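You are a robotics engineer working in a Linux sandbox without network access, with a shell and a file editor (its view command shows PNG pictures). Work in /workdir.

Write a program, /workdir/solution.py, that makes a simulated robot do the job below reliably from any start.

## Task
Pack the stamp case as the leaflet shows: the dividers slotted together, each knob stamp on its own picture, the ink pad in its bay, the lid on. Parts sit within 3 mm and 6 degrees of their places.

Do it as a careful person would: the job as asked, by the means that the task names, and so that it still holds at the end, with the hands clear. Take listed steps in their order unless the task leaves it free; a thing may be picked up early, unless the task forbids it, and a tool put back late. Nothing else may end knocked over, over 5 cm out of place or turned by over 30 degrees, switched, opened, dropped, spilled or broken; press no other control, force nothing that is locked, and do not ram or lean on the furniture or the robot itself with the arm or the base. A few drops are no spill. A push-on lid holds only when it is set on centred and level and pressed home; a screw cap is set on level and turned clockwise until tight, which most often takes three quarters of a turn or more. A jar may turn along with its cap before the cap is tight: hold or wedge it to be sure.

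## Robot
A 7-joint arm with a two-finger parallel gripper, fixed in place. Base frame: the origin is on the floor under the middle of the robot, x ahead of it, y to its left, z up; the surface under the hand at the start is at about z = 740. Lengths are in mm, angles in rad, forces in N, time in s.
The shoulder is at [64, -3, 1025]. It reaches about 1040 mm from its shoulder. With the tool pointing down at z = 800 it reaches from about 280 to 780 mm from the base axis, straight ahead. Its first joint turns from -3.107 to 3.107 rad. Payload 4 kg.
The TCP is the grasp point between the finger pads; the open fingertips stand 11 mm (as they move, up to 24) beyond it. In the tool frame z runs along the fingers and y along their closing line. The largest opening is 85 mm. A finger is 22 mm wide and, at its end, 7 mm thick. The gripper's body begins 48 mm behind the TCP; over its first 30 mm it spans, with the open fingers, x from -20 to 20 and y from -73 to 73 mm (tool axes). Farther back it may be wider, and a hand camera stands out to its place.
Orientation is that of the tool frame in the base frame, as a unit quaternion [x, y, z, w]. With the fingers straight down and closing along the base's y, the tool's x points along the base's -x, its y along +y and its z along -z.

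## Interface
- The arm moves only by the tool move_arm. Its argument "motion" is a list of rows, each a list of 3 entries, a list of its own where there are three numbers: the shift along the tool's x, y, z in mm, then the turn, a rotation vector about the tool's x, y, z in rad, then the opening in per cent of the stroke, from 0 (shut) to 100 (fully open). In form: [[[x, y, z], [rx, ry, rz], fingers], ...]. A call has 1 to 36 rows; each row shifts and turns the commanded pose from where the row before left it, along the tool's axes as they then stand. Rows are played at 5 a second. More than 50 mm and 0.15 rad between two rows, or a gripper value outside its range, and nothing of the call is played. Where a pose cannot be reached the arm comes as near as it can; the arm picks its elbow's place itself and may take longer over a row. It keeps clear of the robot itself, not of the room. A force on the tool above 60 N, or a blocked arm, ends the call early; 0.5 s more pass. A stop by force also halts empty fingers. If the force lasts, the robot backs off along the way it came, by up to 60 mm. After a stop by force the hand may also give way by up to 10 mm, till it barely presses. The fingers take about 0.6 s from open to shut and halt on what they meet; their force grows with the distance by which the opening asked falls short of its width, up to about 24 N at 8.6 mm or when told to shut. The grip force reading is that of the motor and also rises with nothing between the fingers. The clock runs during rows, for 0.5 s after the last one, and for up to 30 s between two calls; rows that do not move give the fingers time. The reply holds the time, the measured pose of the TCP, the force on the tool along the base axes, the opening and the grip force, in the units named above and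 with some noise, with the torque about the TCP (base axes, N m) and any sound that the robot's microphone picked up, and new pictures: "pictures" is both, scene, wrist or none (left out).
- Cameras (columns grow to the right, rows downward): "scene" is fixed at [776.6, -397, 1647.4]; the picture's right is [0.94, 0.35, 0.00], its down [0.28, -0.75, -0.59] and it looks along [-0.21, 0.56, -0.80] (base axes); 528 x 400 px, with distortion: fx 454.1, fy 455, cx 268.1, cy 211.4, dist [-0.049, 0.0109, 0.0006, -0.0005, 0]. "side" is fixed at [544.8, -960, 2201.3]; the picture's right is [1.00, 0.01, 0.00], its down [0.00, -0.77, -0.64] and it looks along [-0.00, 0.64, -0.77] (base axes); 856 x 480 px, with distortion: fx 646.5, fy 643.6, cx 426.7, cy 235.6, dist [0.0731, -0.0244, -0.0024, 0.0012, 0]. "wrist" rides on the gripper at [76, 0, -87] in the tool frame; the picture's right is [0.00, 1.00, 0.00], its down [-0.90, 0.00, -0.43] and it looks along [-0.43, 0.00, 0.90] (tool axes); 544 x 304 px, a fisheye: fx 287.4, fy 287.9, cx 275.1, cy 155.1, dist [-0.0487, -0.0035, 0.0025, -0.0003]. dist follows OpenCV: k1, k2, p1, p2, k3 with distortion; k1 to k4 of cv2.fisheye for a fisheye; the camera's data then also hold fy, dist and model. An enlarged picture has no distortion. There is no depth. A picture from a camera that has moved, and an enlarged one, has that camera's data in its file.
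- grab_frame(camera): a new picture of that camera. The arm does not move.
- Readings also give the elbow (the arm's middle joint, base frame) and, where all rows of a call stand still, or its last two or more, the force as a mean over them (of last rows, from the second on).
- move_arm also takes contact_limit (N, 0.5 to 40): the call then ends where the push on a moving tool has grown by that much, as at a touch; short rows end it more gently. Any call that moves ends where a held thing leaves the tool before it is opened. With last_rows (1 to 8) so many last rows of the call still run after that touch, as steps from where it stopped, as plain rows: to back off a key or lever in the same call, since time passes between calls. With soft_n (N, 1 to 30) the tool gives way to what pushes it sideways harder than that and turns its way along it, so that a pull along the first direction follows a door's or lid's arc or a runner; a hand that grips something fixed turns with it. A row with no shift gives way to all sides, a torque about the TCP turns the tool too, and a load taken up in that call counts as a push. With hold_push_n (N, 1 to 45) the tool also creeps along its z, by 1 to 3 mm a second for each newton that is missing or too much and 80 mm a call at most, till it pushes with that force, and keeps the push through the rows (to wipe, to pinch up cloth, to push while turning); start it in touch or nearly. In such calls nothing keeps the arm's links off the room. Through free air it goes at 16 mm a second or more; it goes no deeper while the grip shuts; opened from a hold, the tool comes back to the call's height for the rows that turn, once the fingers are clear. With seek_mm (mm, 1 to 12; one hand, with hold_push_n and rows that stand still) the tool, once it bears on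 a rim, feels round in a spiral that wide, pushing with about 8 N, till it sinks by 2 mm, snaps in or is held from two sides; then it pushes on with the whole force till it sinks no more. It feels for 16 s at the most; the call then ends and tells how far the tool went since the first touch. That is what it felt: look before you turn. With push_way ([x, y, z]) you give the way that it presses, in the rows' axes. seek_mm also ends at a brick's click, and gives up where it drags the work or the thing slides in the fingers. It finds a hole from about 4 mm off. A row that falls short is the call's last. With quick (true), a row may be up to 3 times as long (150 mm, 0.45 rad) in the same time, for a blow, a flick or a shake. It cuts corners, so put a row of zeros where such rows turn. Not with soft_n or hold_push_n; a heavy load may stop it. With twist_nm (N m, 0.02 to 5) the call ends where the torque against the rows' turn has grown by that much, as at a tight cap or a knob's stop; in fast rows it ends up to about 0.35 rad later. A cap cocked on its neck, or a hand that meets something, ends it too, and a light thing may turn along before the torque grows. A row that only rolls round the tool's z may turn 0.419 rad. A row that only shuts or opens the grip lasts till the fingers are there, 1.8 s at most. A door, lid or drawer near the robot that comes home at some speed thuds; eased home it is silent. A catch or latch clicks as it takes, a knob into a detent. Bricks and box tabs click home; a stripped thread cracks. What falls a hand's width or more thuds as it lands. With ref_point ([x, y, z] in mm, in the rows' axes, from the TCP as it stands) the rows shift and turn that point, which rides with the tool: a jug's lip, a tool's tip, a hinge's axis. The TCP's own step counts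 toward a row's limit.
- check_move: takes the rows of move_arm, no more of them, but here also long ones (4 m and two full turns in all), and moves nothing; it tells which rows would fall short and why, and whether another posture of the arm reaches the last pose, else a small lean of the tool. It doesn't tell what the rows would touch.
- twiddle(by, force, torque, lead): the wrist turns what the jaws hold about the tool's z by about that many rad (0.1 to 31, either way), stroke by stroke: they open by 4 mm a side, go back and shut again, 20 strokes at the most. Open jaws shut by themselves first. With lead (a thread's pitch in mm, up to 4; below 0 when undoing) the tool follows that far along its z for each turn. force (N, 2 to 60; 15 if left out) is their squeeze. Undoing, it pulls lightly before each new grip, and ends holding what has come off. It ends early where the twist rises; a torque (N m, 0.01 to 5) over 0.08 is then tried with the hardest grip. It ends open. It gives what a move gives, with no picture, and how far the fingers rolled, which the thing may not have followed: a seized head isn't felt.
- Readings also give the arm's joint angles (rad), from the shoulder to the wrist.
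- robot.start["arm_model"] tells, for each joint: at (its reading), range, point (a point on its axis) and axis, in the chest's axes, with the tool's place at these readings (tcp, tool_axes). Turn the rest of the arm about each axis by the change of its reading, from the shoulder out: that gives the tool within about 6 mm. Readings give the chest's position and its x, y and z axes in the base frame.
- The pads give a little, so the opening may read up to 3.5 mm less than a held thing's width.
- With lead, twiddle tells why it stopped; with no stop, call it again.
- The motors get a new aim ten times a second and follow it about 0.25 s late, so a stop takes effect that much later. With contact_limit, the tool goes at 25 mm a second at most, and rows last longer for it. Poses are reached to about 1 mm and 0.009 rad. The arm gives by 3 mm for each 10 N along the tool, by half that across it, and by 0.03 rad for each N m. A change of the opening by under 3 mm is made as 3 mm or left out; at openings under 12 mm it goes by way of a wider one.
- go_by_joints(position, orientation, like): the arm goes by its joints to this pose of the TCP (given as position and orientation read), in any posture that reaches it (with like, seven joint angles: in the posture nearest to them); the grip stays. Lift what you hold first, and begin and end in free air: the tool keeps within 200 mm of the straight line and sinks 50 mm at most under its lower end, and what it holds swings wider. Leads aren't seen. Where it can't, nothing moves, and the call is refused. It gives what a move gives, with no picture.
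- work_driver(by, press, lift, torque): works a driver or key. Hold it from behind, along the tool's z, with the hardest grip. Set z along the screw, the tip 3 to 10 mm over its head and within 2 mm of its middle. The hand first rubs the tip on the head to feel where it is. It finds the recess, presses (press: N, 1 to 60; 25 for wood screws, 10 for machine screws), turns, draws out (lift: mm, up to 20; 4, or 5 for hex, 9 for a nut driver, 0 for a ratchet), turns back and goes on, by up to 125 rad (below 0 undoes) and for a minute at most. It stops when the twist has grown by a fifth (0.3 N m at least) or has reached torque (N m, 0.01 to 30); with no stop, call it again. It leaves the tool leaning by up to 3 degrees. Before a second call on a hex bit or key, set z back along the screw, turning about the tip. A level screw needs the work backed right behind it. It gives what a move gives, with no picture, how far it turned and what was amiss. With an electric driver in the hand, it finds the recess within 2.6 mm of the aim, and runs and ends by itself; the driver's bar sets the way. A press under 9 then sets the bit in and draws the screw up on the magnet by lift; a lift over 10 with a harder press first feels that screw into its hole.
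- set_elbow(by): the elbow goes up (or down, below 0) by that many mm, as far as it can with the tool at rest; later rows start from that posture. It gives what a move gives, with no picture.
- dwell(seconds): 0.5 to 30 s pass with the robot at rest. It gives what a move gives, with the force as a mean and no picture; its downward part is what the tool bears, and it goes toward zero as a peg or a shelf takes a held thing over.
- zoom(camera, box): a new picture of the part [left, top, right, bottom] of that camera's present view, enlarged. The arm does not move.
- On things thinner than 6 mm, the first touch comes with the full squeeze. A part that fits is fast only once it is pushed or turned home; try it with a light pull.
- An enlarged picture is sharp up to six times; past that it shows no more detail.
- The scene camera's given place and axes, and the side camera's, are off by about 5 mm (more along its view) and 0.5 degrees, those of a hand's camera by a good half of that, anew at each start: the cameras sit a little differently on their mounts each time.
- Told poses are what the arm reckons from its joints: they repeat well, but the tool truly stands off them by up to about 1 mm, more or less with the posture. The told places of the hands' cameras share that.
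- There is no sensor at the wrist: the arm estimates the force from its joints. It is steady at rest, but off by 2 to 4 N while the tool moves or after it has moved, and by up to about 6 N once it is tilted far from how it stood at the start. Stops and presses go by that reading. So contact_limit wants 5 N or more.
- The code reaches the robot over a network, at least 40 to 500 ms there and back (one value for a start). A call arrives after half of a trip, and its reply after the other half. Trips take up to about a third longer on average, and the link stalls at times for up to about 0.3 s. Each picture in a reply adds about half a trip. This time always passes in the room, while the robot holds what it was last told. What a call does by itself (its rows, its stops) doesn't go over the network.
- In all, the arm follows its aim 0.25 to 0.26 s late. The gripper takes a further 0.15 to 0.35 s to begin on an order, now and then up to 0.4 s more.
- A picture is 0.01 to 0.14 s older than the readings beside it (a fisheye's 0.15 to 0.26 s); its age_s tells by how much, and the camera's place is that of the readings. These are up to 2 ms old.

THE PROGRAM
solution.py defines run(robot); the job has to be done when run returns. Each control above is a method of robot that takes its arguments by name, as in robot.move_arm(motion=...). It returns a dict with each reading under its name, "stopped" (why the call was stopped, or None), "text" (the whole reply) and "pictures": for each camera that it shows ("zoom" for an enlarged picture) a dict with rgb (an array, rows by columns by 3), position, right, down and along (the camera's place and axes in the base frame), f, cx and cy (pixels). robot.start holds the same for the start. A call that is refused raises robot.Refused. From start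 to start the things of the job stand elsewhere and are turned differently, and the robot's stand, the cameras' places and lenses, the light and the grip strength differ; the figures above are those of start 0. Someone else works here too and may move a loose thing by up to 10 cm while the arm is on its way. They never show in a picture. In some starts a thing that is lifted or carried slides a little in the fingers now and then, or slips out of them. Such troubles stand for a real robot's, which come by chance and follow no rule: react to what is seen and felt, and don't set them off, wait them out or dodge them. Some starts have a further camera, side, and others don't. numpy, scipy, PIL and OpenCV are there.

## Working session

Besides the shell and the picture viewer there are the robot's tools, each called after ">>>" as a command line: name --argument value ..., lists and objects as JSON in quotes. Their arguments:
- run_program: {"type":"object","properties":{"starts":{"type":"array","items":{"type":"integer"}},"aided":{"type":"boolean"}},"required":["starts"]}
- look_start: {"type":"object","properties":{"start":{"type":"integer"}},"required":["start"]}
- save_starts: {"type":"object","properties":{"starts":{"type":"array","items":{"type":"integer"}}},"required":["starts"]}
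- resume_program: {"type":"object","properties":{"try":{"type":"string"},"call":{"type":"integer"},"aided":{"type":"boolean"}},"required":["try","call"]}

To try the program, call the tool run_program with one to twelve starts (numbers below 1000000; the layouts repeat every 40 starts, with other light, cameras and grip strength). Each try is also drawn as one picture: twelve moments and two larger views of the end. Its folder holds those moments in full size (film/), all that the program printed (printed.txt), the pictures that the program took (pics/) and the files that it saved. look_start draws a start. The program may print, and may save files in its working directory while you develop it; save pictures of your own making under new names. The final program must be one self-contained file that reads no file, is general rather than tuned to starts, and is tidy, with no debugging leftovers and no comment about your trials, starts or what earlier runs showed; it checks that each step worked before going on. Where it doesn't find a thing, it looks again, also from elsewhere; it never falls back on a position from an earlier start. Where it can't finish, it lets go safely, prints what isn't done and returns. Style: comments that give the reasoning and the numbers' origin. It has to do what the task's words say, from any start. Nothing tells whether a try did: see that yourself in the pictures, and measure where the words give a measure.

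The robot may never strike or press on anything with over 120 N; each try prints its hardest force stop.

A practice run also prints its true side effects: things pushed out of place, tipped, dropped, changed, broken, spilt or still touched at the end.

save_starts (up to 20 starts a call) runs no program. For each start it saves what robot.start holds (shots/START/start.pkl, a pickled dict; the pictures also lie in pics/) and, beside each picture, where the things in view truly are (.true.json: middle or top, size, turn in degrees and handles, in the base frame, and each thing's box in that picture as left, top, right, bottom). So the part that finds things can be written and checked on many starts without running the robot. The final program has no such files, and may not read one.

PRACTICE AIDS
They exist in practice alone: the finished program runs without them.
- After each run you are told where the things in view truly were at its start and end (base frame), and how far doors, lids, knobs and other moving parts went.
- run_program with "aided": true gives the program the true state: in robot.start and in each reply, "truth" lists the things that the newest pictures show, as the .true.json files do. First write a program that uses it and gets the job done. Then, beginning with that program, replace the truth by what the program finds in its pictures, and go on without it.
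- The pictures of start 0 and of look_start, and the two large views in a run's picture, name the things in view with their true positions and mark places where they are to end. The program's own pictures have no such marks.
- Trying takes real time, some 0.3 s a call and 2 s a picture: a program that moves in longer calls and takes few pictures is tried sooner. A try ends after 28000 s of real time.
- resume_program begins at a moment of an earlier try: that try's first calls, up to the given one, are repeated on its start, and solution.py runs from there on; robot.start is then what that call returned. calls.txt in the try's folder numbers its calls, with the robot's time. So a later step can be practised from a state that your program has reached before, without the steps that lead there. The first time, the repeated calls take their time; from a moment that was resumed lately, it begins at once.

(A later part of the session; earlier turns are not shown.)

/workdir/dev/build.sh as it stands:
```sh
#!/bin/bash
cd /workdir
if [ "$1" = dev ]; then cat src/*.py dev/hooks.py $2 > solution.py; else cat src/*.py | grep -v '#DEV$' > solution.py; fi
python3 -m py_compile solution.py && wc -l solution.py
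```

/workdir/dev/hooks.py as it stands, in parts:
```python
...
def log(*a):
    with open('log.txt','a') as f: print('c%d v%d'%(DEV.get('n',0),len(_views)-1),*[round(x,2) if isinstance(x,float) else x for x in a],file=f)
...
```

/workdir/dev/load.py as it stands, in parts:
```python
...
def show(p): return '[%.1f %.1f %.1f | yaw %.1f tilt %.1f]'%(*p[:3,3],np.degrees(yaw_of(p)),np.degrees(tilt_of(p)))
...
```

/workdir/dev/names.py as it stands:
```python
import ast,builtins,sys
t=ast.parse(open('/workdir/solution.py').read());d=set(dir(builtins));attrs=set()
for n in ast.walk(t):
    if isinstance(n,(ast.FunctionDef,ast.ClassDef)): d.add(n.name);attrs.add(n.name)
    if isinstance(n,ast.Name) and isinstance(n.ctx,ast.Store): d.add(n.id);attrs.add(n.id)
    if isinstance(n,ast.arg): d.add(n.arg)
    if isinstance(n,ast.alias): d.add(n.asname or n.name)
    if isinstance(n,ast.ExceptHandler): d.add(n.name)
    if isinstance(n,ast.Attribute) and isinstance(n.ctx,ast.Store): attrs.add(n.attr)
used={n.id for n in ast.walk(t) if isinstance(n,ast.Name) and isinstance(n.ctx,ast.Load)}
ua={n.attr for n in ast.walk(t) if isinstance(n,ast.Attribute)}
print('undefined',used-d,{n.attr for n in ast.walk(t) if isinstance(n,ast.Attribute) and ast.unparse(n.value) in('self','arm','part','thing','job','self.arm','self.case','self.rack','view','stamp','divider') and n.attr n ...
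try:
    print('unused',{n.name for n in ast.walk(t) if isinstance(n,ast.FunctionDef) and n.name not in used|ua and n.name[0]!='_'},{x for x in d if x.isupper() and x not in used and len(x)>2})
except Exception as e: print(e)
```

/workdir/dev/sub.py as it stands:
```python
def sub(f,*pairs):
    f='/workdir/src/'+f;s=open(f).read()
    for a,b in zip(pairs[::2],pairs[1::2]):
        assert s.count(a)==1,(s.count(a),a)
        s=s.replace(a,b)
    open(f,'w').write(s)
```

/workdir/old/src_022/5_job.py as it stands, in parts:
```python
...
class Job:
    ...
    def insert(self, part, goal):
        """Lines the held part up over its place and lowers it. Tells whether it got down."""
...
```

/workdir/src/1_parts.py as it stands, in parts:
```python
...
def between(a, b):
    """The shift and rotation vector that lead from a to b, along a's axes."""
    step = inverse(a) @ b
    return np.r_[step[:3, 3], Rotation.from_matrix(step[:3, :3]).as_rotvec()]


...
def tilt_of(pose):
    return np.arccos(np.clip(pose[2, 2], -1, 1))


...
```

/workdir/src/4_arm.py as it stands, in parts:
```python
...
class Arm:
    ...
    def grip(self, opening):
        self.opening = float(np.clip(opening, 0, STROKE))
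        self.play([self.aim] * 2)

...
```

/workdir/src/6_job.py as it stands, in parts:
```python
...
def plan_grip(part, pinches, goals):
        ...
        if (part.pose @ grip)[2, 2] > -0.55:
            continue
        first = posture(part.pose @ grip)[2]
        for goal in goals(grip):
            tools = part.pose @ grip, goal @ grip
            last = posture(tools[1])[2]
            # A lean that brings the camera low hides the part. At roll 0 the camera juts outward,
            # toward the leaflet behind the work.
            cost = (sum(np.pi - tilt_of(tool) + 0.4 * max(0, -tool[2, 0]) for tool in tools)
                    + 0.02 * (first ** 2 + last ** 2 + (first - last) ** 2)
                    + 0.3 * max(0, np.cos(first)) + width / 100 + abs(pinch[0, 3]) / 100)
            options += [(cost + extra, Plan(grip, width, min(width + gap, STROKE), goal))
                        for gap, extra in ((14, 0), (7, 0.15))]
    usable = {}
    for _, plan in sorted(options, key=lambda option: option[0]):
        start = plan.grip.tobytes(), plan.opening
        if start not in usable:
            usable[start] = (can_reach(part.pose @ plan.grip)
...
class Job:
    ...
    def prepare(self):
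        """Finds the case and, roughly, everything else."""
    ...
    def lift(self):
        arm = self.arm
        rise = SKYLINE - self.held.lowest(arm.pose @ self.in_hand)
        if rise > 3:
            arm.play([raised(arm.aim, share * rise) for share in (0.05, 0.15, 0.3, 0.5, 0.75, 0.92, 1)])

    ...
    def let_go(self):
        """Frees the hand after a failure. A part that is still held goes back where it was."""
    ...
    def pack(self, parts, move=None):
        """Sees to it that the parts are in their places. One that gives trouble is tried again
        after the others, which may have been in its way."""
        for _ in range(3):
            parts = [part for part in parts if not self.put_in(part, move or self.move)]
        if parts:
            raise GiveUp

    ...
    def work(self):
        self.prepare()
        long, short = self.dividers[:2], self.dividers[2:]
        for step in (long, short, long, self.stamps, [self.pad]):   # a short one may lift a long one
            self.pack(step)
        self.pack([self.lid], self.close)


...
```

```bash
cd /workdir && cat src/3_fallen.py; cat /tmp/exp3.py; ls /tmp/*.py
```

```text
# ---------------------------------------------------------------------------- fallen parts
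# A part that has slipped from the fingers may lie in any way. So many poses are scored at
# once against pictures from several sides, and the best ones are improved by trial.

class Evidence:
    """Layers of scores from 0 to 1 over a picture; NaN where the hand is in the way."""

    def __init__(self, view, layers):
        self.view = view
        grid = np.mgrid[:view.size[1]:4, :view.size[0]:4][::-1]
        seen = view.sees(view.eye + 300 * view.rays(grid.reshape(2, -1).T)).reshape(grid.shape[1:])
        seen = np.kron(seen, np.ones((4, 4), bool))[:view.size[1], :view.size[0]]
        self.layers = np.where(seen, np.float32(layers), np.float32("nan"))

    def at(self, pixels, layer):
        pixels = np.int32(np.clip(pixels + 0.5, 0, self.view.size - 1))
        return self.layers[layer, pixels[..., 1], pixels[..., 0]]


def carry_all(poses, points):
    return points @ poses[:, :3, :3].transpose(0, 2, 1) + poses[:, None, :3, 3]


def eye_in(poses, view):
    return (view.eye - poses[:, None, :3, 3]) @ poses[:, :3, :3]


def mean_score(scores, weights, least):
    """The weighted mean over views and points. Up to a weight of `least`, the unseen counts as 0."""
    weights = np.where(np.isnan(scores), 0, weights)
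    return np.nansum(weights * scores, (0, 2)) / np.maximum(weights.sum((0, 2)), least)


def climb(score, poses, middle, spread, keep=3):
    """Takes the best few poses and tries ever smaller random changes about the part's middle on
    them. Returns the best merit and its pose."""
    random, poses = np.random.default_rng(0), np.reshape(poses, (-1, 4, 4))
    poses = np.array(distinct(zip(score(poses), poses), keep, 15))
    for size in np.geomspace(1, 0.08, 16):
        changes = [np.eye(4)] + [shift(*middle) @ nudge(change) @ shift(*-middle)
                                 for change in random.normal(0, size, (50, 6)) * spread]
        tries = poses[:, None] @ changes
        merit = score(tries.reshape(-1, 4, 4)).reshape(len(poses), -1)
        poses = tries[np.arange(len(poses)), merit.argmax(1)]
    return merit.max(), poses[merit.max(1).argmax()]


# log(red / green) and log(green / blue), taking the card for white: the red, green and blue
# knobs, then the stamps' rubber, wood, and white or grey.
TINTS = np.float32([(0.95, 0.08), (-0.5, 0.43), (-0.45, -0.5), (0.55, 0.15), (0.17, 0.24), (0, 0)])
RUBBER, WOOD, WHITE = 3, 4, 5
HEAD = np.array([0, 0, 44.0])
STAMP_SPREAD = np.array([4, 4, 4, 0.2, 0.2, 0])


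def materials(view, white):
    tint = -np.diff(np.log(cv2.GaussianBlur(view.rgb, (0, 0), 0.7) / np.float32(white) + 6))
    nearest = np.argmin([((tint - own) ** 2).sum(2) for own in TINTS], 0)
    return Evidence(view, [cv2.GaussianBlur(np.float32(nearest == k), (0, 0), view.f / 400)
                           for k in range(len(TINTS))])


def stamp_scorer(evidence, knob):
    """Scores poses by how much of the pictures the stamp's surface would explain, in sq cm."""
    # Rings of ten points: radius, height, the normal's outward and upward parts, area, material.
    table = np.repeat([
        (7, 0, 0, -1, 3.8, RUBBER), (15, 0, 0, -1, 6.4, RUBBER), (20, 5, 1, 0, 7.5, WOOD),
        (20, 11.5, 1, 0, 7.5, WOOD), (17.5, 14, 0, 1, 6.4, WOOD), (11, 14, 0, 1, 4.6, WOOD),
        (7, 18, 1, 0, 4.4, knob), (7, 28, 1, 0, 4.4, knob), (9.6, 35.5, 0.7, -0.7, 4.2, knob),
        (12.2, 40.5, 1, 0, 5, knob), (12.2, 48.5, 1, 0, 5, knob), (9, 51, 0, 1, 2.3, WHITE)], 10, 0)
    outward, material = np.tile(circle(1, 0, 10)[:, :3], (len(table) // 10, 1)), np.int_(table[:, 5])
    points, normals = (outward * table[:, [k]] + UP * table[:, [k + 1]] for k in (0, 2))
    gain = np.array([1, 1, 1, 0.5, 0.15, 1])[material]      # wood is everywhere, so it says little

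    def score(poses):
        totals = []
        for item in evidence:
            sight = unit(eye_in(poses, item.view) - HEAD / 2)
            area = 0.1 * table[:, 4] * np.maximum((sight * normals).sum(2), 0)
            for radius, z in ((FOOT_RADIUS, 5), (FOOT_RADIUS, 12), (7, 24), (HEAD_RADIUS, 44)):
                ahead = (z - points[:, 2]) / (sight[..., 2] + 1e-9)     # is it behind this disc?
                crossing = points[:, :2] + ahead[..., None] * sight[..., :2]
                area = area * ((ahead <= 0) | ((crossing ** 2).sum(2) > radius ** 2))
            match = item.at(item.view.project(carry_all(poses, points)), material)
            total = np.nansum(area * (match * gain - 0.6 * (1 - match)), 1)
            totals.append(np.where(np.isnan(match).mean(1) < 0.3, total, np.nan))
        sunk = np.maximum(TABLE_Z - 2 - carry_all(poses, points)[..., 2].min(1), 0)
        return mean_score(np.array(totals)[..., None], 1, 2) - 0.2 * sunk

    return score


def sphere(count):
    """Turns that take the z axis to directions spread evenly all round."""
    k = np.arange(count) + 0.5
    return [turn(z=2.4 * n) @ turn(y=np.arccos(1 - 2 * n / count)) for n in k]


def find_stamps(evidence, knob):
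    """Rough poses, the best first, of the stamps of one colour. Their turn is left open."""
    aims = np.array([item.view.on_level(item.view.size * [0.5, 0.35], MAT_Z) for item in evidence])
    (x0, y0, _), (x1, y1, _) = aims.min(0) - 280, aims.max(0) + 280
    heads = np.mgrid[x0:x1:6, y0:y1:6, TABLE_Z + 12:MAT_Z + 80:10].reshape(3, -1).T
    votes = np.array([item.at(item.view.project(heads), knob) for item in evidence])
    votes = mean_score(votes[..., None], 1, 3)
    heads = heads[np.argsort(-votes)[:np.sum(votes > 0.4)]]
    ways, found = np.array(sphere(60)) @ shift(*-HEAD), []
    while len(heads) and len(found) < 16:
        close = norm((heads - heads[0]) * [1, 1, 0.4]) < 24
        seeing = [item for item in evidence if item.view.sees(heads[:1])[0]]
        found.append(climb(stamp_scorer(seeing, knob),
                           [shift(*head) @ ways for head in heads[close][:60:2]], HEAD / 2, STAMP_SPREAD))
        heads = heads[~close]
    stamps = []
    DEV['found'] = found  #DEV
    for merit, pose in sorted(found, key=lambda item: -item[0]):
        if merit > 1.5 and all(norm(carry(pose - other, HEAD)) > 20 for other in stamps):
            stamps.append(pose)
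    return stamps


DIRECTIONS = 12


def direction(way):
    """Sorts directions in a picture into classes of 15 degrees."""
    angle = np.arctan2(way[..., 1], way[..., 0])
    return np.int32(np.round(angle / np.pi * DIRECTIONS)) % DIRECTIONS


def new_edges(view, known):
    """The picture's edges by direction, less those of the known (shape, pose) pairs. A last layer
    tells where it has the warm colour of wood."""
    logs = np.log(cv2.GaussianBlur(view.rgb, (0, 0), 0.7) + 20)
    dx, dy = (cv2.Sobel(logs, -1, *order) / 8 for order in ((1, 0), (0, 1)))
    layers = np.float32([np.clip((norm(dy * c - dx * s) - 2 * norm(dx * c + dy * s)) / 0.05, 0, 1)
                         for c, s in circle(1, 0, 2 * DIRECTIONS)[:DIRECTIONS, :2].tolist()])
    scale = view.f / (view.eye[2] - MAT_Z)      # pixels to the mm
    for shape, pose in known:
        edges = shape.edges[~hidden(shape.points, carry(inverse(pose), view.eye), shape.solids)]
        a, b = (view.project(carry(pose, edges[:, :3] + k * edges[:, 3:6])) for k in (-2, 2))
        for layer, ends in zip(direction(b - a), np.int32(np.stack([a, b], 1).clip(-99, 999) + 0.5)):
            for k in (-1, 0, 1):
                cv2.polylines(layers[(layer + k) % DIRECTIONS], [ends], False, 0, int(4.5 * scale))
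    layers = [np.minimum(2 * cv2.GaussianBlur(layer, (0, 0), 1.5 * scale), 1) for layer in layers]
    return Evidence(view, layers + [logs[..., 0] - logs[..., 2] > 0.3])


def find_lines(evidence):
    """Straight edges that several pictures agree on, the longest first: (length, pose along it)."""
    z, slope = np.mgrid[TABLE_Z:MAT_Z + 100:3, -0.5:0.5:0.04].reshape(2, -1, 1)
    lines, steps = [], np.linspace(0, 1, 8)[:, None]
    for item in evidence:
        view = item.view
        segments = [cv2.createLineSegmentDetector().detect(np.uint8(view.rgb[..., channel]))[0]
                    for channel in (0, 2)]
        for a, b in (ends.reshape(2, 2) for found in segments if found is not None for ends in found):
            length = norm(view.on_level(a, MAT_Z) - view.on_level(b, MAT_Z))
            if length < 25 or not item.at(a + steps * (b - a), direction(b - a)).mean() > 0.6:
                continue
            p, q = view.on_level(a, z - slope * length / 2), view.on_level(b, z + slope * length / 2)
            scores = []
            for other in evidence:
                pixels = other.view.project(p[:, None] + steps * (q - p)[:, None])
                scores.append(other.at(pixels, direction(pixels[:, -1:] - pixels[:, :1])))
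            merit = mean_score(np.array(scores), 1, 3 * len(steps))
            best = merit.argmax()
            if merit[best] > 0.7:
                x, y, rise = unit(q[best] - p[best]) * np.sign(q[best, 0] - p[best, 0])
                lines.append((merit[best] ** 4 * length, length, shift(*(p[best] + q[best]) / 2)
                              @ turn(z=np.arctan2(y, x)) @ turn(y=-np.arcsin(rise))))
    return [line[1:] for line in sorted(lines, key=lambda line: -line[0])]


class Face:
    """A flat face of a part, with long edges along x, to be found among a picture's edges.

    `groups` are (edge points, weight) pairs. Points that have no direction should look like wood,
    and those of negative weight shouldn't be on an edge. `long_edges` holds the (y, z) of two
    edges, and `rolls` the angles by which the part may be turned about them.
    """

    def __init__(self, groups, long_edges, rolls):
        self.edges = np.vstack([edges for edges, _ in groups])
        self.weights = np.concatenate([np.full(len(edges), weight) for edges, weight in groups])
        self.long_edges, self.rolls = long_edges, rolls
        self.normal = unit(np.cross([1, 0, 0], [0, *np.subtract(*long_edges)]))

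    def score(self, evidence, poses):
        here, ahead = (carry_all(poses, self.edges[:, :3] + k * self.edges[:, 3:6]) for k in (0, 1))
        shares, trust = [], []
        for item in evidence:
            pixels = item.view.project(here)
            match = item.at(pixels, np.where(self.edges[:, 3:6].any(1),
                                             direction(item.view.project(ahead) - pixels), DIRECTIONS))
            seen = np.isfinite(match) @ np.maximum(self.weights, 0)
            shares.append(np.nan_to_num(match) @ self.weights / (seen + 1e-6))
            # Seen edge on, the face would fit any one line.
            facing = np.abs(unit(eye_in(poses, item.view))[:, 0] @ self.normal)
            trust.append(np.isfinite(match).mean(1) * np.minimum(facing / 0.2, 1))
        sunk = np.maximum(TABLE_Z - 2 - here[..., 2].min(1), 0)
        return (mean_score(np.array(shares)[..., None], np.array(trust)[..., None],
                           min(0.6 * len(evidence), 2)) - 0.05 * sunk + 0.02 * poses[:, 2, 2])

    def climb(self, evidence, poses):
        return climb(functools.partial(self.score, evidence), poses, self.edges[:, :3].mean(0),
                     [4, 2, 2, self.rolls[1] - self.rolls[0], 0.03, 0.03], keep=2)

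    def find(self, evidence):
        """Its poses, the best first. A long edge is laid on each straight edge in sight, and the
        face is rolled about that and slid along it."""
        span, found = np.ptp(self.edges[:, 0]), []
        for length, pose in [line for line in find_lines(evidence) if line[0] < 1.2 * span][:60]:
            seeing = [item for item in evidence if item.view.sees(pose[None, :3, 3])[0]]
            room = max(span - 0.8 * length, 8) / 2
            if len(seeing) > 1:
                found.append(self.climb(seeing, [
                    pose @ shift(x) @ turn(x=roll) @ shift(0, -y, -z) for roll in self.rolls
                    for x in np.arange(-room, room, 6) for y, z in self.long_edges]))
        DEV['found'] = found  #DEV
        return distinct([(merit, pose) for merit, pose in found if merit > 0.55], 4, 15)


def divider_face(length):
    x, top = length / 2, DIVIDER_HEIGHT
    slots, mouth = ((-PITCH, 0, PITCH), top) if length == LONG else ((-PITCH / 2, PITCH / 2), 0)
    return Face([(line((-x, 0, z), (x, 0, z), 8), 1) for z in (0, top)]
                + [(line((end, 0, 0), (end, 0, top)), 1) for end in (-x, x)]
                + [(line((slot, 0, top / 2), (slot, 0, mouth), 3), 1) for slot in slots]
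                + [(line((-x, 0, z), (x, 0, z), 14) * [1, 1, 1, 0, 0, 0, 0], 0.7) for z in (6, 20)]
                + [(line((side * (x + 4), 0, z), (side * (x + 20), 0, z)), -1)
                   for side in (-1, 1) for z in (0, top)],
                [(0, 0), (0, top)], np.arange(0, 2 * np.pi, 0.2))


PAD_FACE = Face([(PAD.edges[::4], 1)], [(-17, PAD_HEIGHT), (17, PAD_HEIGHT)], np.arange(-6, 7) * 0.15)
LID_FACE = Face([(rectangle(*CASE_HALF, LID_HEIGHT, step=12), 1),
                 (rectangle(*HANDLE_HALF, HANDLE_TOP, step=6), 1)],
                [(side * CASE_HALF[1], LID_HEIGHT) for side in (-1, 1)], np.arange(-10, 11) * 0.05)



# dev only: drops chosen parts at a random moment of their first carry
_rng=np.random.default_rng()
def inject(job,which,share=None):
    arm=job.arm;over=job.carry_over;done=set()
    def carry_over(part,goal):
        k=job.parts.index(part)
        if k in which and k not in done:
            done.add(k);play=arm.play
            def cut(poses,**o):
                arm.play=play;n=int((share or {}).get(k,_rng.uniform(0,1))*(len(poses)-1))
                poses=(poses[:n+3]+[poses[-1]]*3)[:n+3][:36]
                steps=[between(a,b) for a,b in zip([arm.aim]+poses,poses)];w=min(100,(arm.width+14)/.85)
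                arm.robot.move_arm(motion=[[s[:3].tolist(),s[3:].tolist(),0 if i<n else w] for i,s in enumerate(steps)]);arm.aim=poses[-1]
                arm.grip(0);log('INJECT',part.name,n,show(arm.pose));raise Dropped
            arm.play=cut
        over(part,goal)
    job.carry_over=carry_over
def _run(robot):
    job=Job(robot);job.prepare();arm=job.arm;DEV['keep']=K=[]
    drop=set(_rng.choice(5,3,replace=False).tolist()+list(range(7,19)))
    inject(job,drop)
    for k,part in enumerate(job.parts):
        try:
            if not part.inspected: job.check(part)
            job.move(part);job.check(part)
        except Failure as f:
            log('FAIL',part.name,f);job.let_go(part);n=len(_views)
            job.look_around(part.pose[:3,3])
            K.append(dict(k=k,view=n,poses=[p.pose for p in job.parts],case=job.case.pose,rack=job.rack.pose))
            part.pose=None
/tmp/a.py
/tmp/b.py
/tmp/c.py
/tmp/d.py
/tmp/e.py
/tmp/exp.py
/tmp/exp2.py
/tmp/exp3.py
/tmp/f.py
/tmp/g.py
/tmp/h.py
/tmp/i.py
/tmp/st.py
/tmp/t.py
/tmp/t2.py
/tmp/t3.py
```

```bash
cd /workdir && python3 - <<'E'
import sys;sys.path.insert(0,'dev')
from sub import sub
sub('6_job.py',"""            cost = (sum(np.pi - tilt_of(tool) + 0.4 * max(0, -tool[2, 0]) for tool in tools)
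                    + 0.02""","""            leans = np.array([np.pi - tilt_of(tool) + 0.4 * max(0, -tool[2, 0]) for tool in tools])
            cost = (np.sum(leans + 0.5 * leans ** 2)
                    + 0.02""")
E
cat > dev/inject.py <<'E'

# dev only: drops chosen parts at a random moment of their first carry
_rng=np.random.default_rng()
def inject(job,which,share=None):
    arm=job.arm;over=job.carry_over;done=set()
    def carry_over(goal):
        part=job.held;k=job.parts.index(part)
        if k in which and k not in done:
            job.lift()
            done.add(k);play=arm.play
            def cut(poses,*a,**o):
                arm.play=play;n=int((share or {}).get(k,_rng.uniform(0,1))*(len(poses)-3))
                poses=(poses[:n+3]+[poses[-1]]*3)[:n+3][:36]
                steps=[between(a,b) for a,b in zip([arm.aim]+poses,poses)];w=min(100,(arm.width+14)/.85)
                arm.robot.move_arm(motion=[[s[:3].tolist(),s[3:].tolist(),0 if i<n else w] for i,s in enumerate(steps)]);arm.aim=poses[-1]
                arm.grip(0);log('INJECT',part.name,n,show(arm.pose));raise Dropped
            arm.play=cut
        over(goal)
    job.carry_over=carry_over
def run_with(robot,which,share=None,upto=None):
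    job=Job(robot);inject(job,which,share)
    try:
        if upto is None: job.work()
        else:
            job.prepare()
            for step in upto(job): job.pack(step)
    except Failure as f: print('Stopped',f)
    except GiveUp: print('GiveUp')
    job.let_go()
    print('missing',[p.name for p in job.parts if p not in job.case.contents] if upto is None else [p.name for s in upto(job) for p in s if p not in job.case.contents])
E
dev/build.sh dev; python3 dev/names.py
```

```text
2102 solution.py
undefined set() set()
'NoneType' object has no attribute 'isupper'
```

>>> run_program --starts '[47,11]'

```text
start 47: the program ran to its end; ended at 988 s after 624 calls; force stops 0; side effects: none; picture: runs/026_start47/film.png
truly, at the start (base frame, mm): stamp case middle [614.0, 325.0, 762.0], turned 127.0 degrees; long divider middle [656.0, 55.0, 764.0], turned -45.0 degrees; long divider middle [680.0, 78.0, 764.0], turned -45.0 degrees; short divider middle [586.0, -15.0, 764.0], turned -45.0 degrees; short divider middle [610.0, 8.0, 764.0], turned -45.0 degrees; short divider middle [633.0, 32.0, 764.0], turned -45.0 degrees; sun knob stamp middle [165.0, 603.0, 769.0], turned -131.0 degrees; cloud knob stamp middle [301.0, 342.0, 772.0], turned 46.0 degrees; raindrop knob stamp middle [255.0, 391.0, 772.0], turned 137.0 degrees; lightning knob stamp middle [356.0, 535.0, 772.0], turned 149.0 degrees; clover knob stamp middle [389.0, 619.0, 772.0], turned 50.0 degrees; apple knob stamp middle [479.0, 533.0, 772.0], turned 70.0 degrees; spruce knob stamp middle [400.0, 487.0, 772.0], turned -21.0 degrees; blossom knob stamp middle [279.0, 519.0, 772.0], turned -95.0 degrees; note knob stamp middle [322.0, 684.0, 772.0], turned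 -11.0 degrees; diamond knob stamp middle [382.0, 324.0, 772.0], turned -56.0 degrees
truly, at the end (base frame, mm): stamp case middle [616.0, 326.0, 762.0], turned 127.0 degrees; long divider middle [650.0, 318.0, 765.0], turned -53.0 degrees; long divider middle [613.0, 290.0, 765.0], turned -53.0 degrees; short divider middle [604.0, 341.0, 765.0], turned -143.0 degrees; short divider middle [632.0, 304.0, 765.0], turned -143.0 degrees; short divider middle [660.0, 267.0, 765.0], turned -143.0 degrees; sun knob stamp middle [638.0, 221.0, 777.0], turned 127.0 degrees; cloud knob stamp middle [609.0, 259.0, 777.0], turned 128.0 degrees; raindrop knob stamp middle [582.0, 295.0, 777.0], turned 127.0 degrees; lightning knob stamp middle [554.0, 331.0, 777.0], turned 127.0 degrees; clover knob stamp middle [674.0, 250.0, 777.0], turned 127.0 degrees; apple knob stamp middle [646.0, 285.0, 777.0], turned 128.0 degrees; spruce knob stamp middle [618.0, 323.0, 777.0], turned 128.0 degrees; blossom knob stamp middle [589.0, 359.0, 779.0], turned -82.0 degrees; note knob stamp middle [710.0, 278.0, 777.0], turned 129.0 degrees; diamond knob stamp middle [684.0, 314.0, 777.0], turned -53.0 degrees
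The case is packed.

start 11: the program ran to its end; ended at 2105 s after 1000 calls; force stops 0; side effects: none; picture: runs/026_start11/film.png
truly, at the start (base frame, mm): stamp case middle [605.0, 272.0, 762.0], turned -45.0 degrees; long divider middle [727.0, -16.0, 764.0], turned -45.0 degrees; long divider middle [750.0, 8.0, 764.0], turned -45.0 degrees; short divider middle [657.0, -86.0, 764.0], turned -45.0 degrees; short divider middle [680.0, -62.0, 764.0], turned -45.0 degrees; short divider middle [704.0, -39.0, 764.0], turned -45.0 degrees; sun knob stamp middle [181.0, 392.0, 772.0], turned -138.0 degrees; cloud knob stamp middle [437.0, 253.0, 772.0], turned -177.0 degrees; raindrop knob stamp middle [366.0, 414.0, 772.0], turned -134.0 degrees; lightning knob stamp middle [470.0, 408.0, 772.0], turned -20.0 degrees; clover knob stamp middle [431.0, 460.0, 772.0], turned -23.0 degrees; apple knob stamp middle [506.0, 480.0, 772.0], turned -169.0 degrees; spruce knob stamp middle [325.0, 354.0, 772.0], turned -64.0 degrees; blossom knob stamp middle [426.0, 589.0, 772.0], turned -54.0 degrees; note knob stamp middle [356.0, 655.0, 769.0], turned -42.0 degrees; diamond knob stamp middle [373.0, 505.0, 772.0], turned 11.0 degrees
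truly, at the end (base frame, mm): stamp case middle [605.0, 274.0, 762.0], turned -45.0 degrees; long divider middle [569.0, 277.0, 765.0], turned -45.0 degrees; long divider middle [602.0, 309.0, 765.0], turned -45.0 degrees; short divider middle [618.0, 260.0, 765.0], turned -135.0 degrees; short divider middle [585.0, 293.0, 765.0], turned -135.0 degrees; short divider middle [553.0, 326.0, 765.0], turned -135.0 degrees; sun knob stamp middle [569.0, 376.0, 777.0], turned -45.0 degrees; cloud knob stamp middle [603.0, 342.0, 777.0], turned -45.0 degrees; raindrop knob stamp middle [635.0, 310.0, 777.0], turned -45.0 degrees; lightning knob stamp middle [667.0, 277.0, 777.0], turned -46.0 degrees; clover knob stamp middle [537.0, 343.0, 777.0], turned -46.0 degrees; apple knob stamp middle [552.0, 307.0, 781.0], turned -64.0 degrees; spruce knob stamp middle [602.0, 277.0, 777.0], turned -45.0 degrees; blossom knob stamp middle [635.0, 244.0, 777.0], turned 171.0 degrees; note knob stamp middle [505.0, 311.0, 777.0], turned -46.0 degrees; diamond knob stamp middle [538.0, 278.0, 777.0], turned -45.0 degrees
Trouble with the apple stamp: there is no room to grip it.
Trouble with the apple stamp: there is no room to grip it.
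Trouble with the apple stamp: there is no room to grip it.
Trouble with the apple stamp: there is no room to grip it.
Trouble with the apple stamp: there is no room to grip it.
Trouble with the apple stamp: there is no room to grip it.
Trouble with the apple stamp: there is no room to grip it.
Trouble with the apple stamp: there is no room to grip it.
Trouble with the apple stamp: there is no room to grip it.
Trouble with the apple stamp: there is no room to grip it.
Trouble with the apple stamp: there is no room to grip it.
Trouble with the apple stamp: there is no room to grip it.
Trouble with the apple stamp: there is no room to grip it.
Trouble with the apple stamp: there is no room to grip it.
Trouble with the apple stamp: there is no room to grip it.
Trouble with the apple stamp: there is no room to grip it.
Trouble with the apple stamp: there is no room to grip it.
Trouble with the apple stamp: there is no room to grip it.
Stopped, as a step of the leaflet couldn't be completed.
Not in place: apple stamp, lid.
```

```bash
cd /workdir && grep -n -A45 'v[0-9]* apple stamp' runs/026_start11/log.txt | head -90; echo; grep -n 'cal \|FAIL\|STOP\|SEARCH\|UNSEEN' runs/026_start47/log.txt; grep -n -A22 'v[0-9]* blossom stamp' runs/026_start47/log.txt; tail -30 runs/026_start47/log.txt
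```

```text
189:c360 v121 apple stamp
190-c362 v122       disc apple 2.59 [505.8 480.1 750.2 | yaw -170.2 tilt 0.1]
191-c362 v122    grip [-0.0 -0.0 55.5 | yaw 120.0 tilt 180.0] 24.4 38.4 [(0, -1.7), (0, 0.8)] 1392
192-c365 v123       disc apple 2.57 [505.6 479.8 749.8 | yaw -169.2 tilt 0.2]
193-c367 v123       settle 1 0.72
194-c369 v123    gripped 24.8 [0.3 -0.6 -1.2 | 1 5 2]
195-c372 v124       refit case 0.82 [0.3 0.3 0.1 | 0 -1 1]
196-c373 v125       disc apple 2.77 [568.0 299.9 815.8 | yaw -45.7 tilt 1.5]
197-c373 v125       disc clover 2.51 [537.4 342.9 755.2 | yaw -45.7 tilt 0.2]
198-c373 v125    in hand apple stamp 24.8 [1.3 0.1 0.3 | 13 -22 -0]
199-c376 v125       settle 1 0.45
200-c377 v125    down [0.2 0.6 1.4 | -0 2 -2] [-3.6  2.3  1.1]
201-c381 v126       disc apple 2.74 [570.7 310.1 755.3 | yaw -45.6 tilt 0.1]
202-c382 v127       refit case 0.81 [0.1 0.5 -0.2 | 1 -1 0]
203-c382 v127    OFF apple stamp [0.3 0.7 0.4 | 2 -1 -0]
204-c382 v127 spruce stamp
205-c385 v128       disc spruce 2.59 [325.0 353.9 750.1 | yaw -64.5 tilt 0.2]
206-c385 v128    grip [-0.0 0.0 55.5 | yaw 30.0 tilt 180.0] 24.4 38.4 [(0, -1.5), (0, -0.7)] 1392
207-c387 v129       disc spruce 2.47 [324.4 354.0 750.3 | yaw -64.5 tilt 0.2]
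208-c388 v129       settle 0 0.24
209-c390 v129    gripped 24.8 [-0.8 0.6 -0.2 | 2 -4 -4]
210-c393 v130       refit case 0.86 [0.1 -0.2 0.3 | 0 -2 1]
211-c394 v131       disc spruce 2.47 [592.8 280.8 814.9 | yaw -45.9 tilt 0.1]
212-c394 v131       disc raindrop 2.65 [635.2 309.4 755.3 | yaw -43.8 tilt 0.2]
213-c394 v131    in hand spruce stamp 24.8 [-0.0 0.1 0.2 | 1 -2 -12]
214-c397 v131       settle 1 0.21
215-c398 v131    down [-0.1 -0.0 1.5 | -1 -1 2] [-1.   1.8  2.7]
216-c403 v132       disc spruce 2.73 [602.2 276.6 755.2 | yaw -45.2 tilt 0.0]
217-c404 v133       refit case 0.8 [0.1 -0.1 0.1 | -0 -2 -1]
218-c404 v133    OFF spruce stamp [0.0 -0.0 -0.1 | -0 -0 6]
219-c404 v133 blossom stamp
220-c407 v134       disc blossom 2.63 [426.5 588.4 750.0 | yaw 18.7 tilt 0.2]
221-c407 v134    grip [-0.0 0.0 55.5 | yaw 60.0 tilt 180.0] 24.4 38.4 [(0, 1.6), (0, -0.1)] 1392
222-c409 v135       disc blossom 2.6 [426.4 589.0 750.2 | yaw -53.8 tilt 0.1]
223-c410 v135       settle 0 0.52
224-c412 v135    gripped 24.8 [0.3 0.6 0.4 | -2 -2 2]
225-c415 v136       refit case 0.9 [-0.2 0.5 0.0 | -0 -1 -0]
226-c416 v137       disc blossom 2.69 [625.5 242.4 814.9 | yaw -117.4 tilt 0.9]
227-c416 v137       disc spruce 2.37 [602.7 276.8 755.3 | yaw -45.1 tilt 0.2]
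228-c416 v137    in hand blossom stamp 24.8 [-0.5 0.6 -0.0 | 8 12 -5]
229-c419 v137       settle 1 0.32
230-c420 v137    down [0.6 -0.3 1.3 | -4 -1 2] [-2.3  1.3  4. ]
231-c424 v138       disc blossom 2.75 [635.1 243.1 755.1 | yaw -45.6 tilt 0.2]
232-c425 v139       refit case 0.77 [0.3 0.1 -0.5 | -0 -1 -0]
233-c425 v139    OFF blossom stamp [0.9 -0.4 0.3 | -0 -3 0]
234-c425 v139 note stamp
--
340:c557 v183 apple stamp
341-c559 v184       disc spruce 2.6 [602.2 276.4 755.1 | yaw -45.2 tilt 0.2]
342-c559 v184       disc diamond 2.46 [538.0 277.7 754.9 | yaw -45.4 tilt 0.1]
343-c559 v184       disc apple 2.71 [570.4 309.8 755.0 | yaw -45.6 tilt 0.1]
344-c560 v185       refit case 0.67 [0.2 0.1 -0.1 | 0 -0 0]
345-c560 v185    OFF apple stamp [0.3 0.7 -0.3 | 1 -1 -0]
346-c560 v185 spruce stamp
347-c562 v186       disc blossom 2.64 [634.7 243.1 755.4 | yaw -45.5 tilt 0.1]
348-c562 v186       disc crown 2.46 [568.9 244.6 755.3 | yaw -46.3 tilt 0.1]
349-c562 v186       disc spruce 2.79 [602.2 276.7 755.3 | yaw -45.6 tilt 0.1]
350-c562 v186       disc raindrop 2.74 [635.2 309.6 755.5 | yaw -44.8 tilt 0.0]
351-c563 v187       refit case 0.71 [-0.1 0.2 0.3 | 0 -0 0]
352-c563 v187    OFF spruce stamp [0.2 0.0 -0.3 | 1 -1 -0]
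353-c563 v187 blossom stamp
354-c565 v188       disc arrow 2.48 [602.8 212.2 755.2 | yaw -46.3 tilt 0.1]
355-c565 v188       disc blossom 2.68 [635.3 243.5 755.3 | yaw 26.4 tilt 0.0]
356-c565 v188       disc spruce 2.48 [602.9 276.9 755.1 | yaw -44.8 tilt 0.2]
357-c565 v188       disc lightning 2.7 [667.9 277.2 755.4 | yaw -45.4 tilt 0.0]
358-c566 v189       refit case 0.66 [-0.0 0.6 -0.5 | 0 -0 -1]
359-c566 v189    OFF blossom stamp [1.2 -0.2 0.2 | 1 0 0]
360-c566 v189 note stamp
361-c568 v190       disc note 2.67 [505.2 310.5 755.1 | yaw -47.6 tilt 0.0]
362-c569 v191       refit case 0.69 [0.1 -0.8 0.6 | 0 -1 1]
363-c569 v191    OFF note stamp [0.1 0.7 -0.6 | 0 -0 -36]
364-c569 v191 diamond stamp
365-c571 v192       disc diamond 2.7 [538.4 277.6 755.1 | yaw -45.7 tilt 0.1]
366-c572 v193       refit case 0.73 [0.3 0.4 -0.1 | 0 -0 0]
367-c572 v193    OFF diamond stamp [0.5 1.0 -0.4 | 0 -1 -3]
368-c572 v193 crown stamp
369-c574 v194       disc crown 2.75 [569.1 244.6 755.1 | yaw -45.6 tilt 0.0]
370-c575 v195       refit case 0.81 [-0.0 0.3 0.1 | 0 -1 0]
371-c575 v195    OFF crown stamp [-0.4 -0.5 -0.5 | 0 0 -0]
372-c575 v195 arrow stamp
373-c577 v196       disc arrow 2.71 [602.5 212.1 755.2 | yaw -46.4 tilt 0.1]
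374-c578 v197       refit case 0.72 [-0.1 -0.0 -0.1 | 0 -1 0]
375-c578 v197    OFF arrow stamp [0.3 0.5 -0.3 | 1 -1 -16]
376-c578 v197 ink pad
377-c582 v199       refit ink pad 0.87 [671.6 208.7 771.7 | yaw 44.4 tilt 0.4] [1.5 -0.8 -0.7 | -6 1 -1] [0.86, 0.87, 0.87]
378-c583 v200       refit case 0.88 [0.1 0.9 -0.9 | -1 -0 -1]
379-c583 v200    OFF ink pad [0.7 -0.6 0.2 | -6 1 0]
380-c583 v200    grip [-10.9 0.0 65.5 | yaw 0.0 tilt 139.9] 13.8 27.8 [(40, 1.2), (40, 2.2)] 464
381-c585 v201       refit lid 0.97 [908.7 83.0 749.1 | yaw 49.5 tilt 0.1] [-1.0 0.2 -1.2 | -2 7 -2] [0.97, 0.97, 0.97]
382-c587 v201       settle 1 0.34

1:c47 v21 cal [-2.0 -0.3 -3.4 | 1 1 -3] [615.2 326.0 748.3 | yaw 127.1 tilt 0.2] 0.43 96
284:c502 v159    in hand crown stamp 24.8 UNSEEN
220:c404 v133 blossom stamp
221-c406 v134       disc blossom 2.56 [278.2 520.9 749.2 | yaw -22.8 tilt 0.4]
222-c406 v134    grip [0.0 -0.0 55.5 | yaw -150.0 tilt 180.0] 24.4 38.4 [(0, -1.7), (0, -1.0)] 1392
223-c409 v135       disc blossom 2.58 [278.0 520.3 748.9 | yaw 48.7 tilt 0.1]
224-c410 v135       settle 0 0.59
225-c412 v135    gripped 24.8 [-0.5 0.7 0.9 | -1 1 3]
226-c415 v136       refit case 0.84 [0.1 -0.0 0.1 | -0 -0 0]
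227-c416 v137       disc blossom 2.52 [581.6 364.6 814.1 | yaw -160.4 tilt 0.6]
228-c416 v137       disc lightning 2.29 [554.7 332.8 754.6 | yaw 127.0 tilt 0.4]
229-c416 v137    in hand blossom stamp 24.8 [-0.0 -0.8 0.4 | -9 3 8]
230-c420 v137       settle 2 0.67
231-c421 v137    down [0.8 0.2 1.7 | 1 3 4] [-3.6 -2.6  5.6]
232-c425 v138       disc blossom 2.74 [589.8 361.1 753.7 | yaw -88.4 tilt 0.1]
233-c426 v139       refit case 0.75 [-0.2 0.3 -0.3 | -0 0 -1]
234-c426 v139    OFF blossom stamp [0.9 -0.0 -0.0 | -1 -1 4]
235-c426 v139 note stamp
236-c429 v140       disc note 2.63 [322.3 686.0 749.3 | yaw -11.9 tilt 0.2]
237-c434 v142       refit rack 0.84 [0.1 -0.1 -0.5 | 0 -0 -3]
238-c434 v142    grip [1.6 -1.6 56.6 | yaw 135.0 tilt 172.0] 24.4 38.4 [(8, 1.0), (8, 0.8)] 40704
239-c434 v142    PARK True [642.8 41.7 751.7 | yaw -91.1 tilt 0.0]
240-c437 v143       disc note 2.61 [322.0 685.8 749.2 | yaw -12.2 tilt 0.3]
241-c438 v143       settle 0 0.68
242-c440 v143    gripped 24.5 [0.1 0.1 -0.2 | 1 4 -2]
--
350:c584 v191 blossom stamp
351-c586 v192       disc lightning 2.54 [554.1 333.1 754.2 | yaw 126.7 tilt 0.1]
352-c586 v192       disc spruce 2.59 [618.2 324.3 754.3 | yaw 128.0 tilt 0.1]
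353-c586 v192       disc blossom 2.71 [590.0 361.5 754.3 | yaw 126.4 tilt 0.3]
354-c586 v192       disc arrow 2.72 [627.9 387.7 754.5 | yaw 127.1 tilt 0.4]
355-c587 v193       refit case 0.64 [0.2 0.2 -0.2 | 0 -0 0]
356-c587 v193    OFF blossom stamp [0.7 -0.3 0.2 | -3 -4 -18]
357-c587 v193 note stamp
358-c589 v194       disc note 2.69 [711.0 279.3 754.3 | yaw 129.0 tilt 0.2]
359-c590 v195       refit case 0.76 [-0.4 -0.5 -0.3 | -0 0 -1]
360-c590 v195    OFF note stamp [0.4 -0.1 0.5 | -3 -3 28]
361-c590 v195 diamond stamp
362-c592 v196       disc note 2.64 [711.0 279.4 754.3 | yaw 128.5 tilt 0.3]
363-c592 v196       disc diamond 2.7 [684.3 315.5 754.3 | yaw -52.9 tilt 0.3]
364-c593 v197       refit case 0.82 [0.1 0.0 -0.1 | 0 -0 1]
365-c593 v197    OFF diamond stamp [-0.7 -0.8 0.5 | -3 -3 -5]
366-c593 v197 crown stamp
367-c595 v198       disc spruce 2.56 [618.0 324.4 754.0 | yaw 127.7 tilt 0.2]
368-c595 v198       disc diamond 2.53 [683.7 315.8 754.3 | yaw -53.4 tilt 0.3]
369-c595 v198       disc crown 2.74 [654.2 352.4 754.2 | yaw 127.4 tilt 0.3]
370-c596 v199       refit case 0.75 [0.2 0.4 0.2 | 0 -1 1]
371-c596 v199    OFF crown stamp [0.7 0.3 0.3 | -2 -5 -1]
372-c596 v199 arrow stamp
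c592 v196       disc note 2.64 [711.0 279.4 754.3 | yaw 128.5 tilt 0.3]
c592 v196       disc diamond 2.7 [684.3 315.5 754.3 | yaw -52.9 tilt 0.3]
c593 v197       refit case 0.82 [0.1 0.0 -0.1 | 0 -0 1]
c593 v197    OFF diamond stamp [-0.7 -0.8 0.5 | -3 -3 -5]
c593 v197 crown stamp
c595 v198       disc spruce 2.56 [618.0 324.4 754.0 | yaw 127.7 tilt 0.2]
c595 v198       disc diamond 2.53 [683.7 315.8 754.3 | yaw -53.4 tilt 0.3]
c595 v198       disc crown 2.74 [654.2 352.4 754.2 | yaw 127.4 tilt 0.3]
c596 v199       refit case 0.75 [0.2 0.4 0.2 | 0 -1 1]
c596 v199    OFF crown stamp [0.7 0.3 0.3 | -2 -5 -1]
c596 v199 arrow stamp
c598 v200       disc blossom 2.62 [590.2 361.3 754.0 | yaw -88.9 tilt 0.3]
c598 v200       disc crown 2.56 [654.6 352.2 754.3 | yaw 127.0 tilt 0.4]
c598 v200       disc arrow 2.68 [627.7 387.5 754.3 | yaw 127.4 tilt 0.3]
c599 v201       refit case 0.72 [0.3 0.2 -0.3 | 0 -0 -0]
c599 v201    OFF arrow stamp [-1.6 -0.1 0.6 | -3 -4 -0]
c599 v201 ink pad
c603 v203       refit ink pad 0.86 [559.1 400.3 769.8 | yaw -142.5 tilt 0.1] [0.7 0.1 -0.8 | 2 -0 2] [0.86, 0.86, 0.86]
c604 v204       refit case 0.61 [-0.3 -0.5 0.6 | -0 -0 -1]
c604 v204    OFF ink pad [1.3 -0.2 -1.4 | 2 -0 3]
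c604 v204    grip [-6.9 0.0 66.7 | yaw 0.0 tilt 155.9] 13.8 27.8 [(22, 0.5), (24, 2.0)] 448
c606 v205       refit lid 0.93 [862.0 144.0 748.4 | yaw 30.8 tilt 2.1] [-0.7 -0.1 0.4 | -6 1 -1] [0.93, 0.93, 0.93]
c607 v205       settle 0 0.69
c609 v205    gripped 13.9 [-0.1 0.7 -1.6 | -0 -5 -0]
c612 v206       refit lid 1.0 [622.4 319.7 814.8 | yaw 126.6 tilt 0.7] [-1.0 -0.0 -0.3 | -6 7 -8] [1.0, 1.0, 1.0]
c612 v206    in hand lid 13.9 [-1.0 -0.0 -0.3 | -6 7 -8]
c616 v206       settle 2 1.02
c617 v206    down [-0.0 -0.0 8.9 | -4 -4 -1] [-2.8 -2.9 11.5]
c624 v208       refit lid 0.8 [616.4 327.8 772.1 | yaw 127.3 tilt 0.4] [0.2 -0.3 0.3 | -7 4 0] [0.8, 0.8, 0.8]
c624 v208    OFF lid [0.2 -0.3 0.3 | -7 4 0]
```

```bash
cd /workdir && sed -n 380,440p runs/026_start11/log.txt; sed -n 234,262p runs/026_start47/log.txt; tail -22 runs/026_start47/calls.txt | cut -c1-200
```

```text
c583 v200    grip [-10.9 0.0 65.5 | yaw 0.0 tilt 139.9] 13.8 27.8 [(40, 1.2), (40, 2.2)] 464
c585 v201       refit lid 0.97 [908.7 83.0 749.1 | yaw 49.5 tilt 0.1] [-1.0 0.2 -1.2 | -2 7 -2] [0.97, 0.97, 0.97]
c587 v201       settle 1 0.34
c589 v201    gripped 14.1 [0.2 -0.2 -0.2 | -1 -0 2]
c593 v202       refit lid 0.99 [611.8 268.1 815.0 | yaw 133.6 tilt 0.3] [-1.1 -0.2 0.2 | -2 5 -11] [0.99, 0.99, 0.99]
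c593 v202    in hand lid 14.1 [-1.1 -0.2 0.2 | -2 5 -11]
c595 v202       settle 0 0.83
c596 v202    STOP stopped in row 18: the force on the tool changed by as much as was ask [612.7 266.6 841.1 | yaw 135.3 tilt 139.9] [-4.4 -2.3  1.1] 14.1
c596 v202    down [-0.6 0.1 12.4 | -12 4 -3] [-4.4 -2.3  1.1]
c603 v204       refit lid 0.73 [604.4 274.1 776.1 | yaw 134.4 tilt 1.8] [0.8 1.6 4.0 | -32 2 -0] [0.73, 0.73, 0.73]
c603 v204    OFF lid [0.8 1.6 4.0 | -32 2 -0]
c603 v204    grip [-10.9 0.0 65.5 | yaw 0.0 tilt 139.9] 13.8 27.8 [(40, 2.2), (40, 1.2)] 456
c603 v204    PARK True [908.7 83.0 749.3 | yaw 49.5 tilt 0.1]
c607 v205       refit lid 0.99 [605.7 273.5 774.7 | yaw 134.4 tilt 1.7] [-1.4 -0.5 -1.4 | 1 -3 1] [0.99, 0.99, 0.99]
c608 v205       settle 0 0.7
c610 v205    gripped 14.1 [0.0 0.2 0.5 | 5 1 -5]
c615 v205       settle 0 0.9
c616 v205    down [1.0 0.4 2.5 | -4 -0 6] [-2.4  2.8  1.5]
c622 v207       refit lid 0.81 [909.5 85.2 749.9 | yaw 49.6 tilt 0.4] [2.2 0.8 0.8 | 3 -6 2] [0.81, 0.81, 0.81]
c622 v207 sun stamp
c624 v208       disc clover 2.48 [537.1 343.2 755.1 | yaw -46.2 tilt 0.2]
c624 v208       disc sun 2.54 [570.9 375.7 756.7 | yaw 48.4 tilt 4.6]
c625 v209       refit case 0.67 [-1.2 -1.5 0.6 | -1 -0 0]
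c625 v209    OFF sun stamp [0.4 1.2 1.5 | -7 -81 69]
c625 v209    grip [0.0 0.0 55.5 | yaw -15.0 tilt 180.0] 24.4 38.4 [(5, -1.7), (0, -1.7)] 1360
c627 v210       disc sun 2.39 [570.6 376.0 756.4 | yaw 137.4 tilt 4.5]
c628 v210       settle 0 0.73
c630 v210    gripped 24.8 [-0.8 -1.0 -0.8 | 1 -2 -3]
c634 v210       settle 2 0.46
c635 v210    down [-0.9 0.7 2.7 | 5 -1 0] [-3.6  1.5  5.4]
c639 v211       disc sun 2.54 [568.5 375.8 754.6 | yaw -44.6 tilt 0.2]
c640 v212       refit case 0.72 [0.5 -0.4 0.3 | -0 -0 -1]
c640 v212    OFF sun stamp [-1.9 -0.2 -0.9 | -3 0 18]
c640 v212 cloud stamp
c648 v216       refit case 0.74 [1.2 0.4 -0.4 | -1 -1 1]
c652 v218    SEARCH cloud stamp
c660 v222 spotted 1
c662 v223    unread [606.47 333.38 796.  ]
c664 v224    unread [606.47 333.38 796.  ]
c668 v226       rough 6.43 [608.8 330.2 774.2 | yaw 128.8 tilt 62.7] [-0.2 0.7 1.2 | 28 -44 -2]
c669 v227       refit case 0.76 [-0.8 -0.3 0.1 | -0 -0 -0]
c669 v227    OFF cloud stamp [12.5 -3.3 19.0 | -20 -1094 -33]
c673 v229       refit rack 0.68 [-0.6 0.2 -0.3 | -0 -0 -2]
c673 v229    grip [7.5 2.0 57.2 | yaw 15.0 tilt 151.9] 24.4 38.4 [(36, -1.7), (8, -1.2)] 14144
c673 v229    PARK True [714.8 -27.1 759.6 | yaw -92.3 tilt 20.1]
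c676 v229       settle 0 0.72
c678 v229    gripped 24.8 [-0.0 -0.9 -0.5 | 7 -2 -1]
c682 v229       settle 0 0.68
c683 v229    down [0.3 1.4 2.7 | 3 -1 2] [-3.4  0.9  5.7]
c687 v230       disc cloud 2.64 [715.7 -21.8 753.6 | yaw -99.3 tilt 0.0]
c687 v230    grip [0.0 0.0 55.5 | yaw 0.0 tilt 180.0] 24.4 38.4 [(0, -1.7), (0, -1.4)] 1392
c689 v231       disc cloud 2.51 [715.6 -21.5 754.0 | yaw -99.3 tilt 0.1]
c691 v231       settle 1 0.4
c693 v231    gripped 24.8 [0.4 -0.3 -0.2 | 2 -0 3]
c696 v232       refit case 0.81 [0.1 0.5 0.2 | -0 -0 -0]
c697 v233       disc cloud 2.58 [596.2 348.6 814.8 | yaw -45.6 tilt 0.1]
c697 v233    in hand cloud stamp 24.8 [0.2 0.2 -0.1 | -5 -2 -0]
c699 v233       settle 0 0.67
c700 v233    down [-0.1 0.7 0.8 | -3 -1 -1] [-2.   1.1  1.8]
c704 v234       disc cloud 2.69 [603.0 341.6 754.8 | yaw -45.8 tilt 0.2]
c705 v235       refit case 0.77 [-0.0 -0.5 -0.0 | -0 -0 -0]
c426 v139    OFF blossom stamp [0.9 -0.0 -0.0 | -1 -1 4]
c426 v139 note stamp
c429 v140       disc note 2.63 [322.3 686.0 749.3 | yaw -11.9 tilt 0.2]
c434 v142       refit rack 0.84 [0.1 -0.1 -0.5 | 0 -0 -3]
c434 v142    grip [1.6 -1.6 56.6 | yaw 135.0 tilt 172.0] 24.4 38.4 [(8, 1.0), (8, 0.8)] 40704
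c434 v142    PARK True [642.8 41.7 751.7 | yaw -91.1 tilt 0.0]
c437 v143       disc note 2.61 [322.0 685.8 749.2 | yaw -12.2 tilt 0.3]
c438 v143       settle 0 0.68
c440 v143    gripped 24.5 [0.1 0.1 -0.2 | 1 4 -2]
c446 v143       settle 0 0.58
c447 v143    down [-0.5 0.4 4.3 | 2 2 -6] [-2.7 -2.3  8.2]
c451 v144       disc note 2.6 [642.6 42.2 752.8 | yaw -91.1 tilt 0.2]
c451 v144    grip [1.2 -0.0 56.1 | yaw 180.0 tilt 176.0] 24.4 38.4 [(4, 1.6), (4, -1.4)] 1392
c453 v145       disc note 2.55 [642.6 42.0 752.8 | yaw -91.5 tilt 0.2]
c455 v145       settle 1 0.85
c457 v145    gripped 24.8 [0.5 -0.0 -0.3 | -5 -3 3]
c461 v146       refit case 0.83 [-0.3 -0.2 -0.2 | 1 1 1]
c462 v147       disc note 2.49 [704.7 287.1 815.8 | yaw 126.3 tilt 0.0]
c462 v147       disc clover 2.44 [674.6 251.0 754.1 | yaw 126.1 tilt 0.1]
c462 v147    in hand note stamp 24.8 [0.0 -0.2 0.2 | -3 1 -20]
c466 v147       settle 2 0.62
c467 v147    down [0.4 -0.3 1.8 | -0 2 -0] [-2.7 -1.3  4.6]
c471 v148       disc note 2.62 [710.8 278.9 754.0 | yaw 128.6 tilt 0.1]
c472 v149       refit case 0.75 [0.1 -0.1 0.1 | 0 1 -1]
c472 v149    OFF note stamp [0.5 -0.1 0.4 | -0 1 23]
c472 v149 diamond stamp
c474 v150       disc diamond 2.59 [381.7 325.1 748.6 | yaw -56.1 tilt 0.1]
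c474 v150    grip [0.0 -0.0 55.5 | yaw -165.0 tilt 180.0] 24.4 38.4 [(0, -1.5), (0, -1.1)] 1392
c476 v151       disc diamond 2.53 [381.8 325.6 748.9 | yaw -55.2 tilt 0.1]
603 950.6 s zoom
604 951.0 s zoom
605 954.9 s move_arm
606 955.0 s zoom
607 955.9 s move_arm
608 957.4 s move_arm
609 958.8 s move_arm
610 960.7 s move_arm
611 965.7 s move_arm
612 965.7 s zoom
613 966.8 s move_arm
614 968.4 s move_arm
615 969.2 s move_arm
616 969.9 s move_arm
617 973.9 s move_arm
618 975.9 s move_arm
619 977.0 s move_arm
620 984.8 s move_arm
621 985.7 s move_arm
622 985.8 s zoom
623 988.0 s move_arm
624 988.0 s zoom
```

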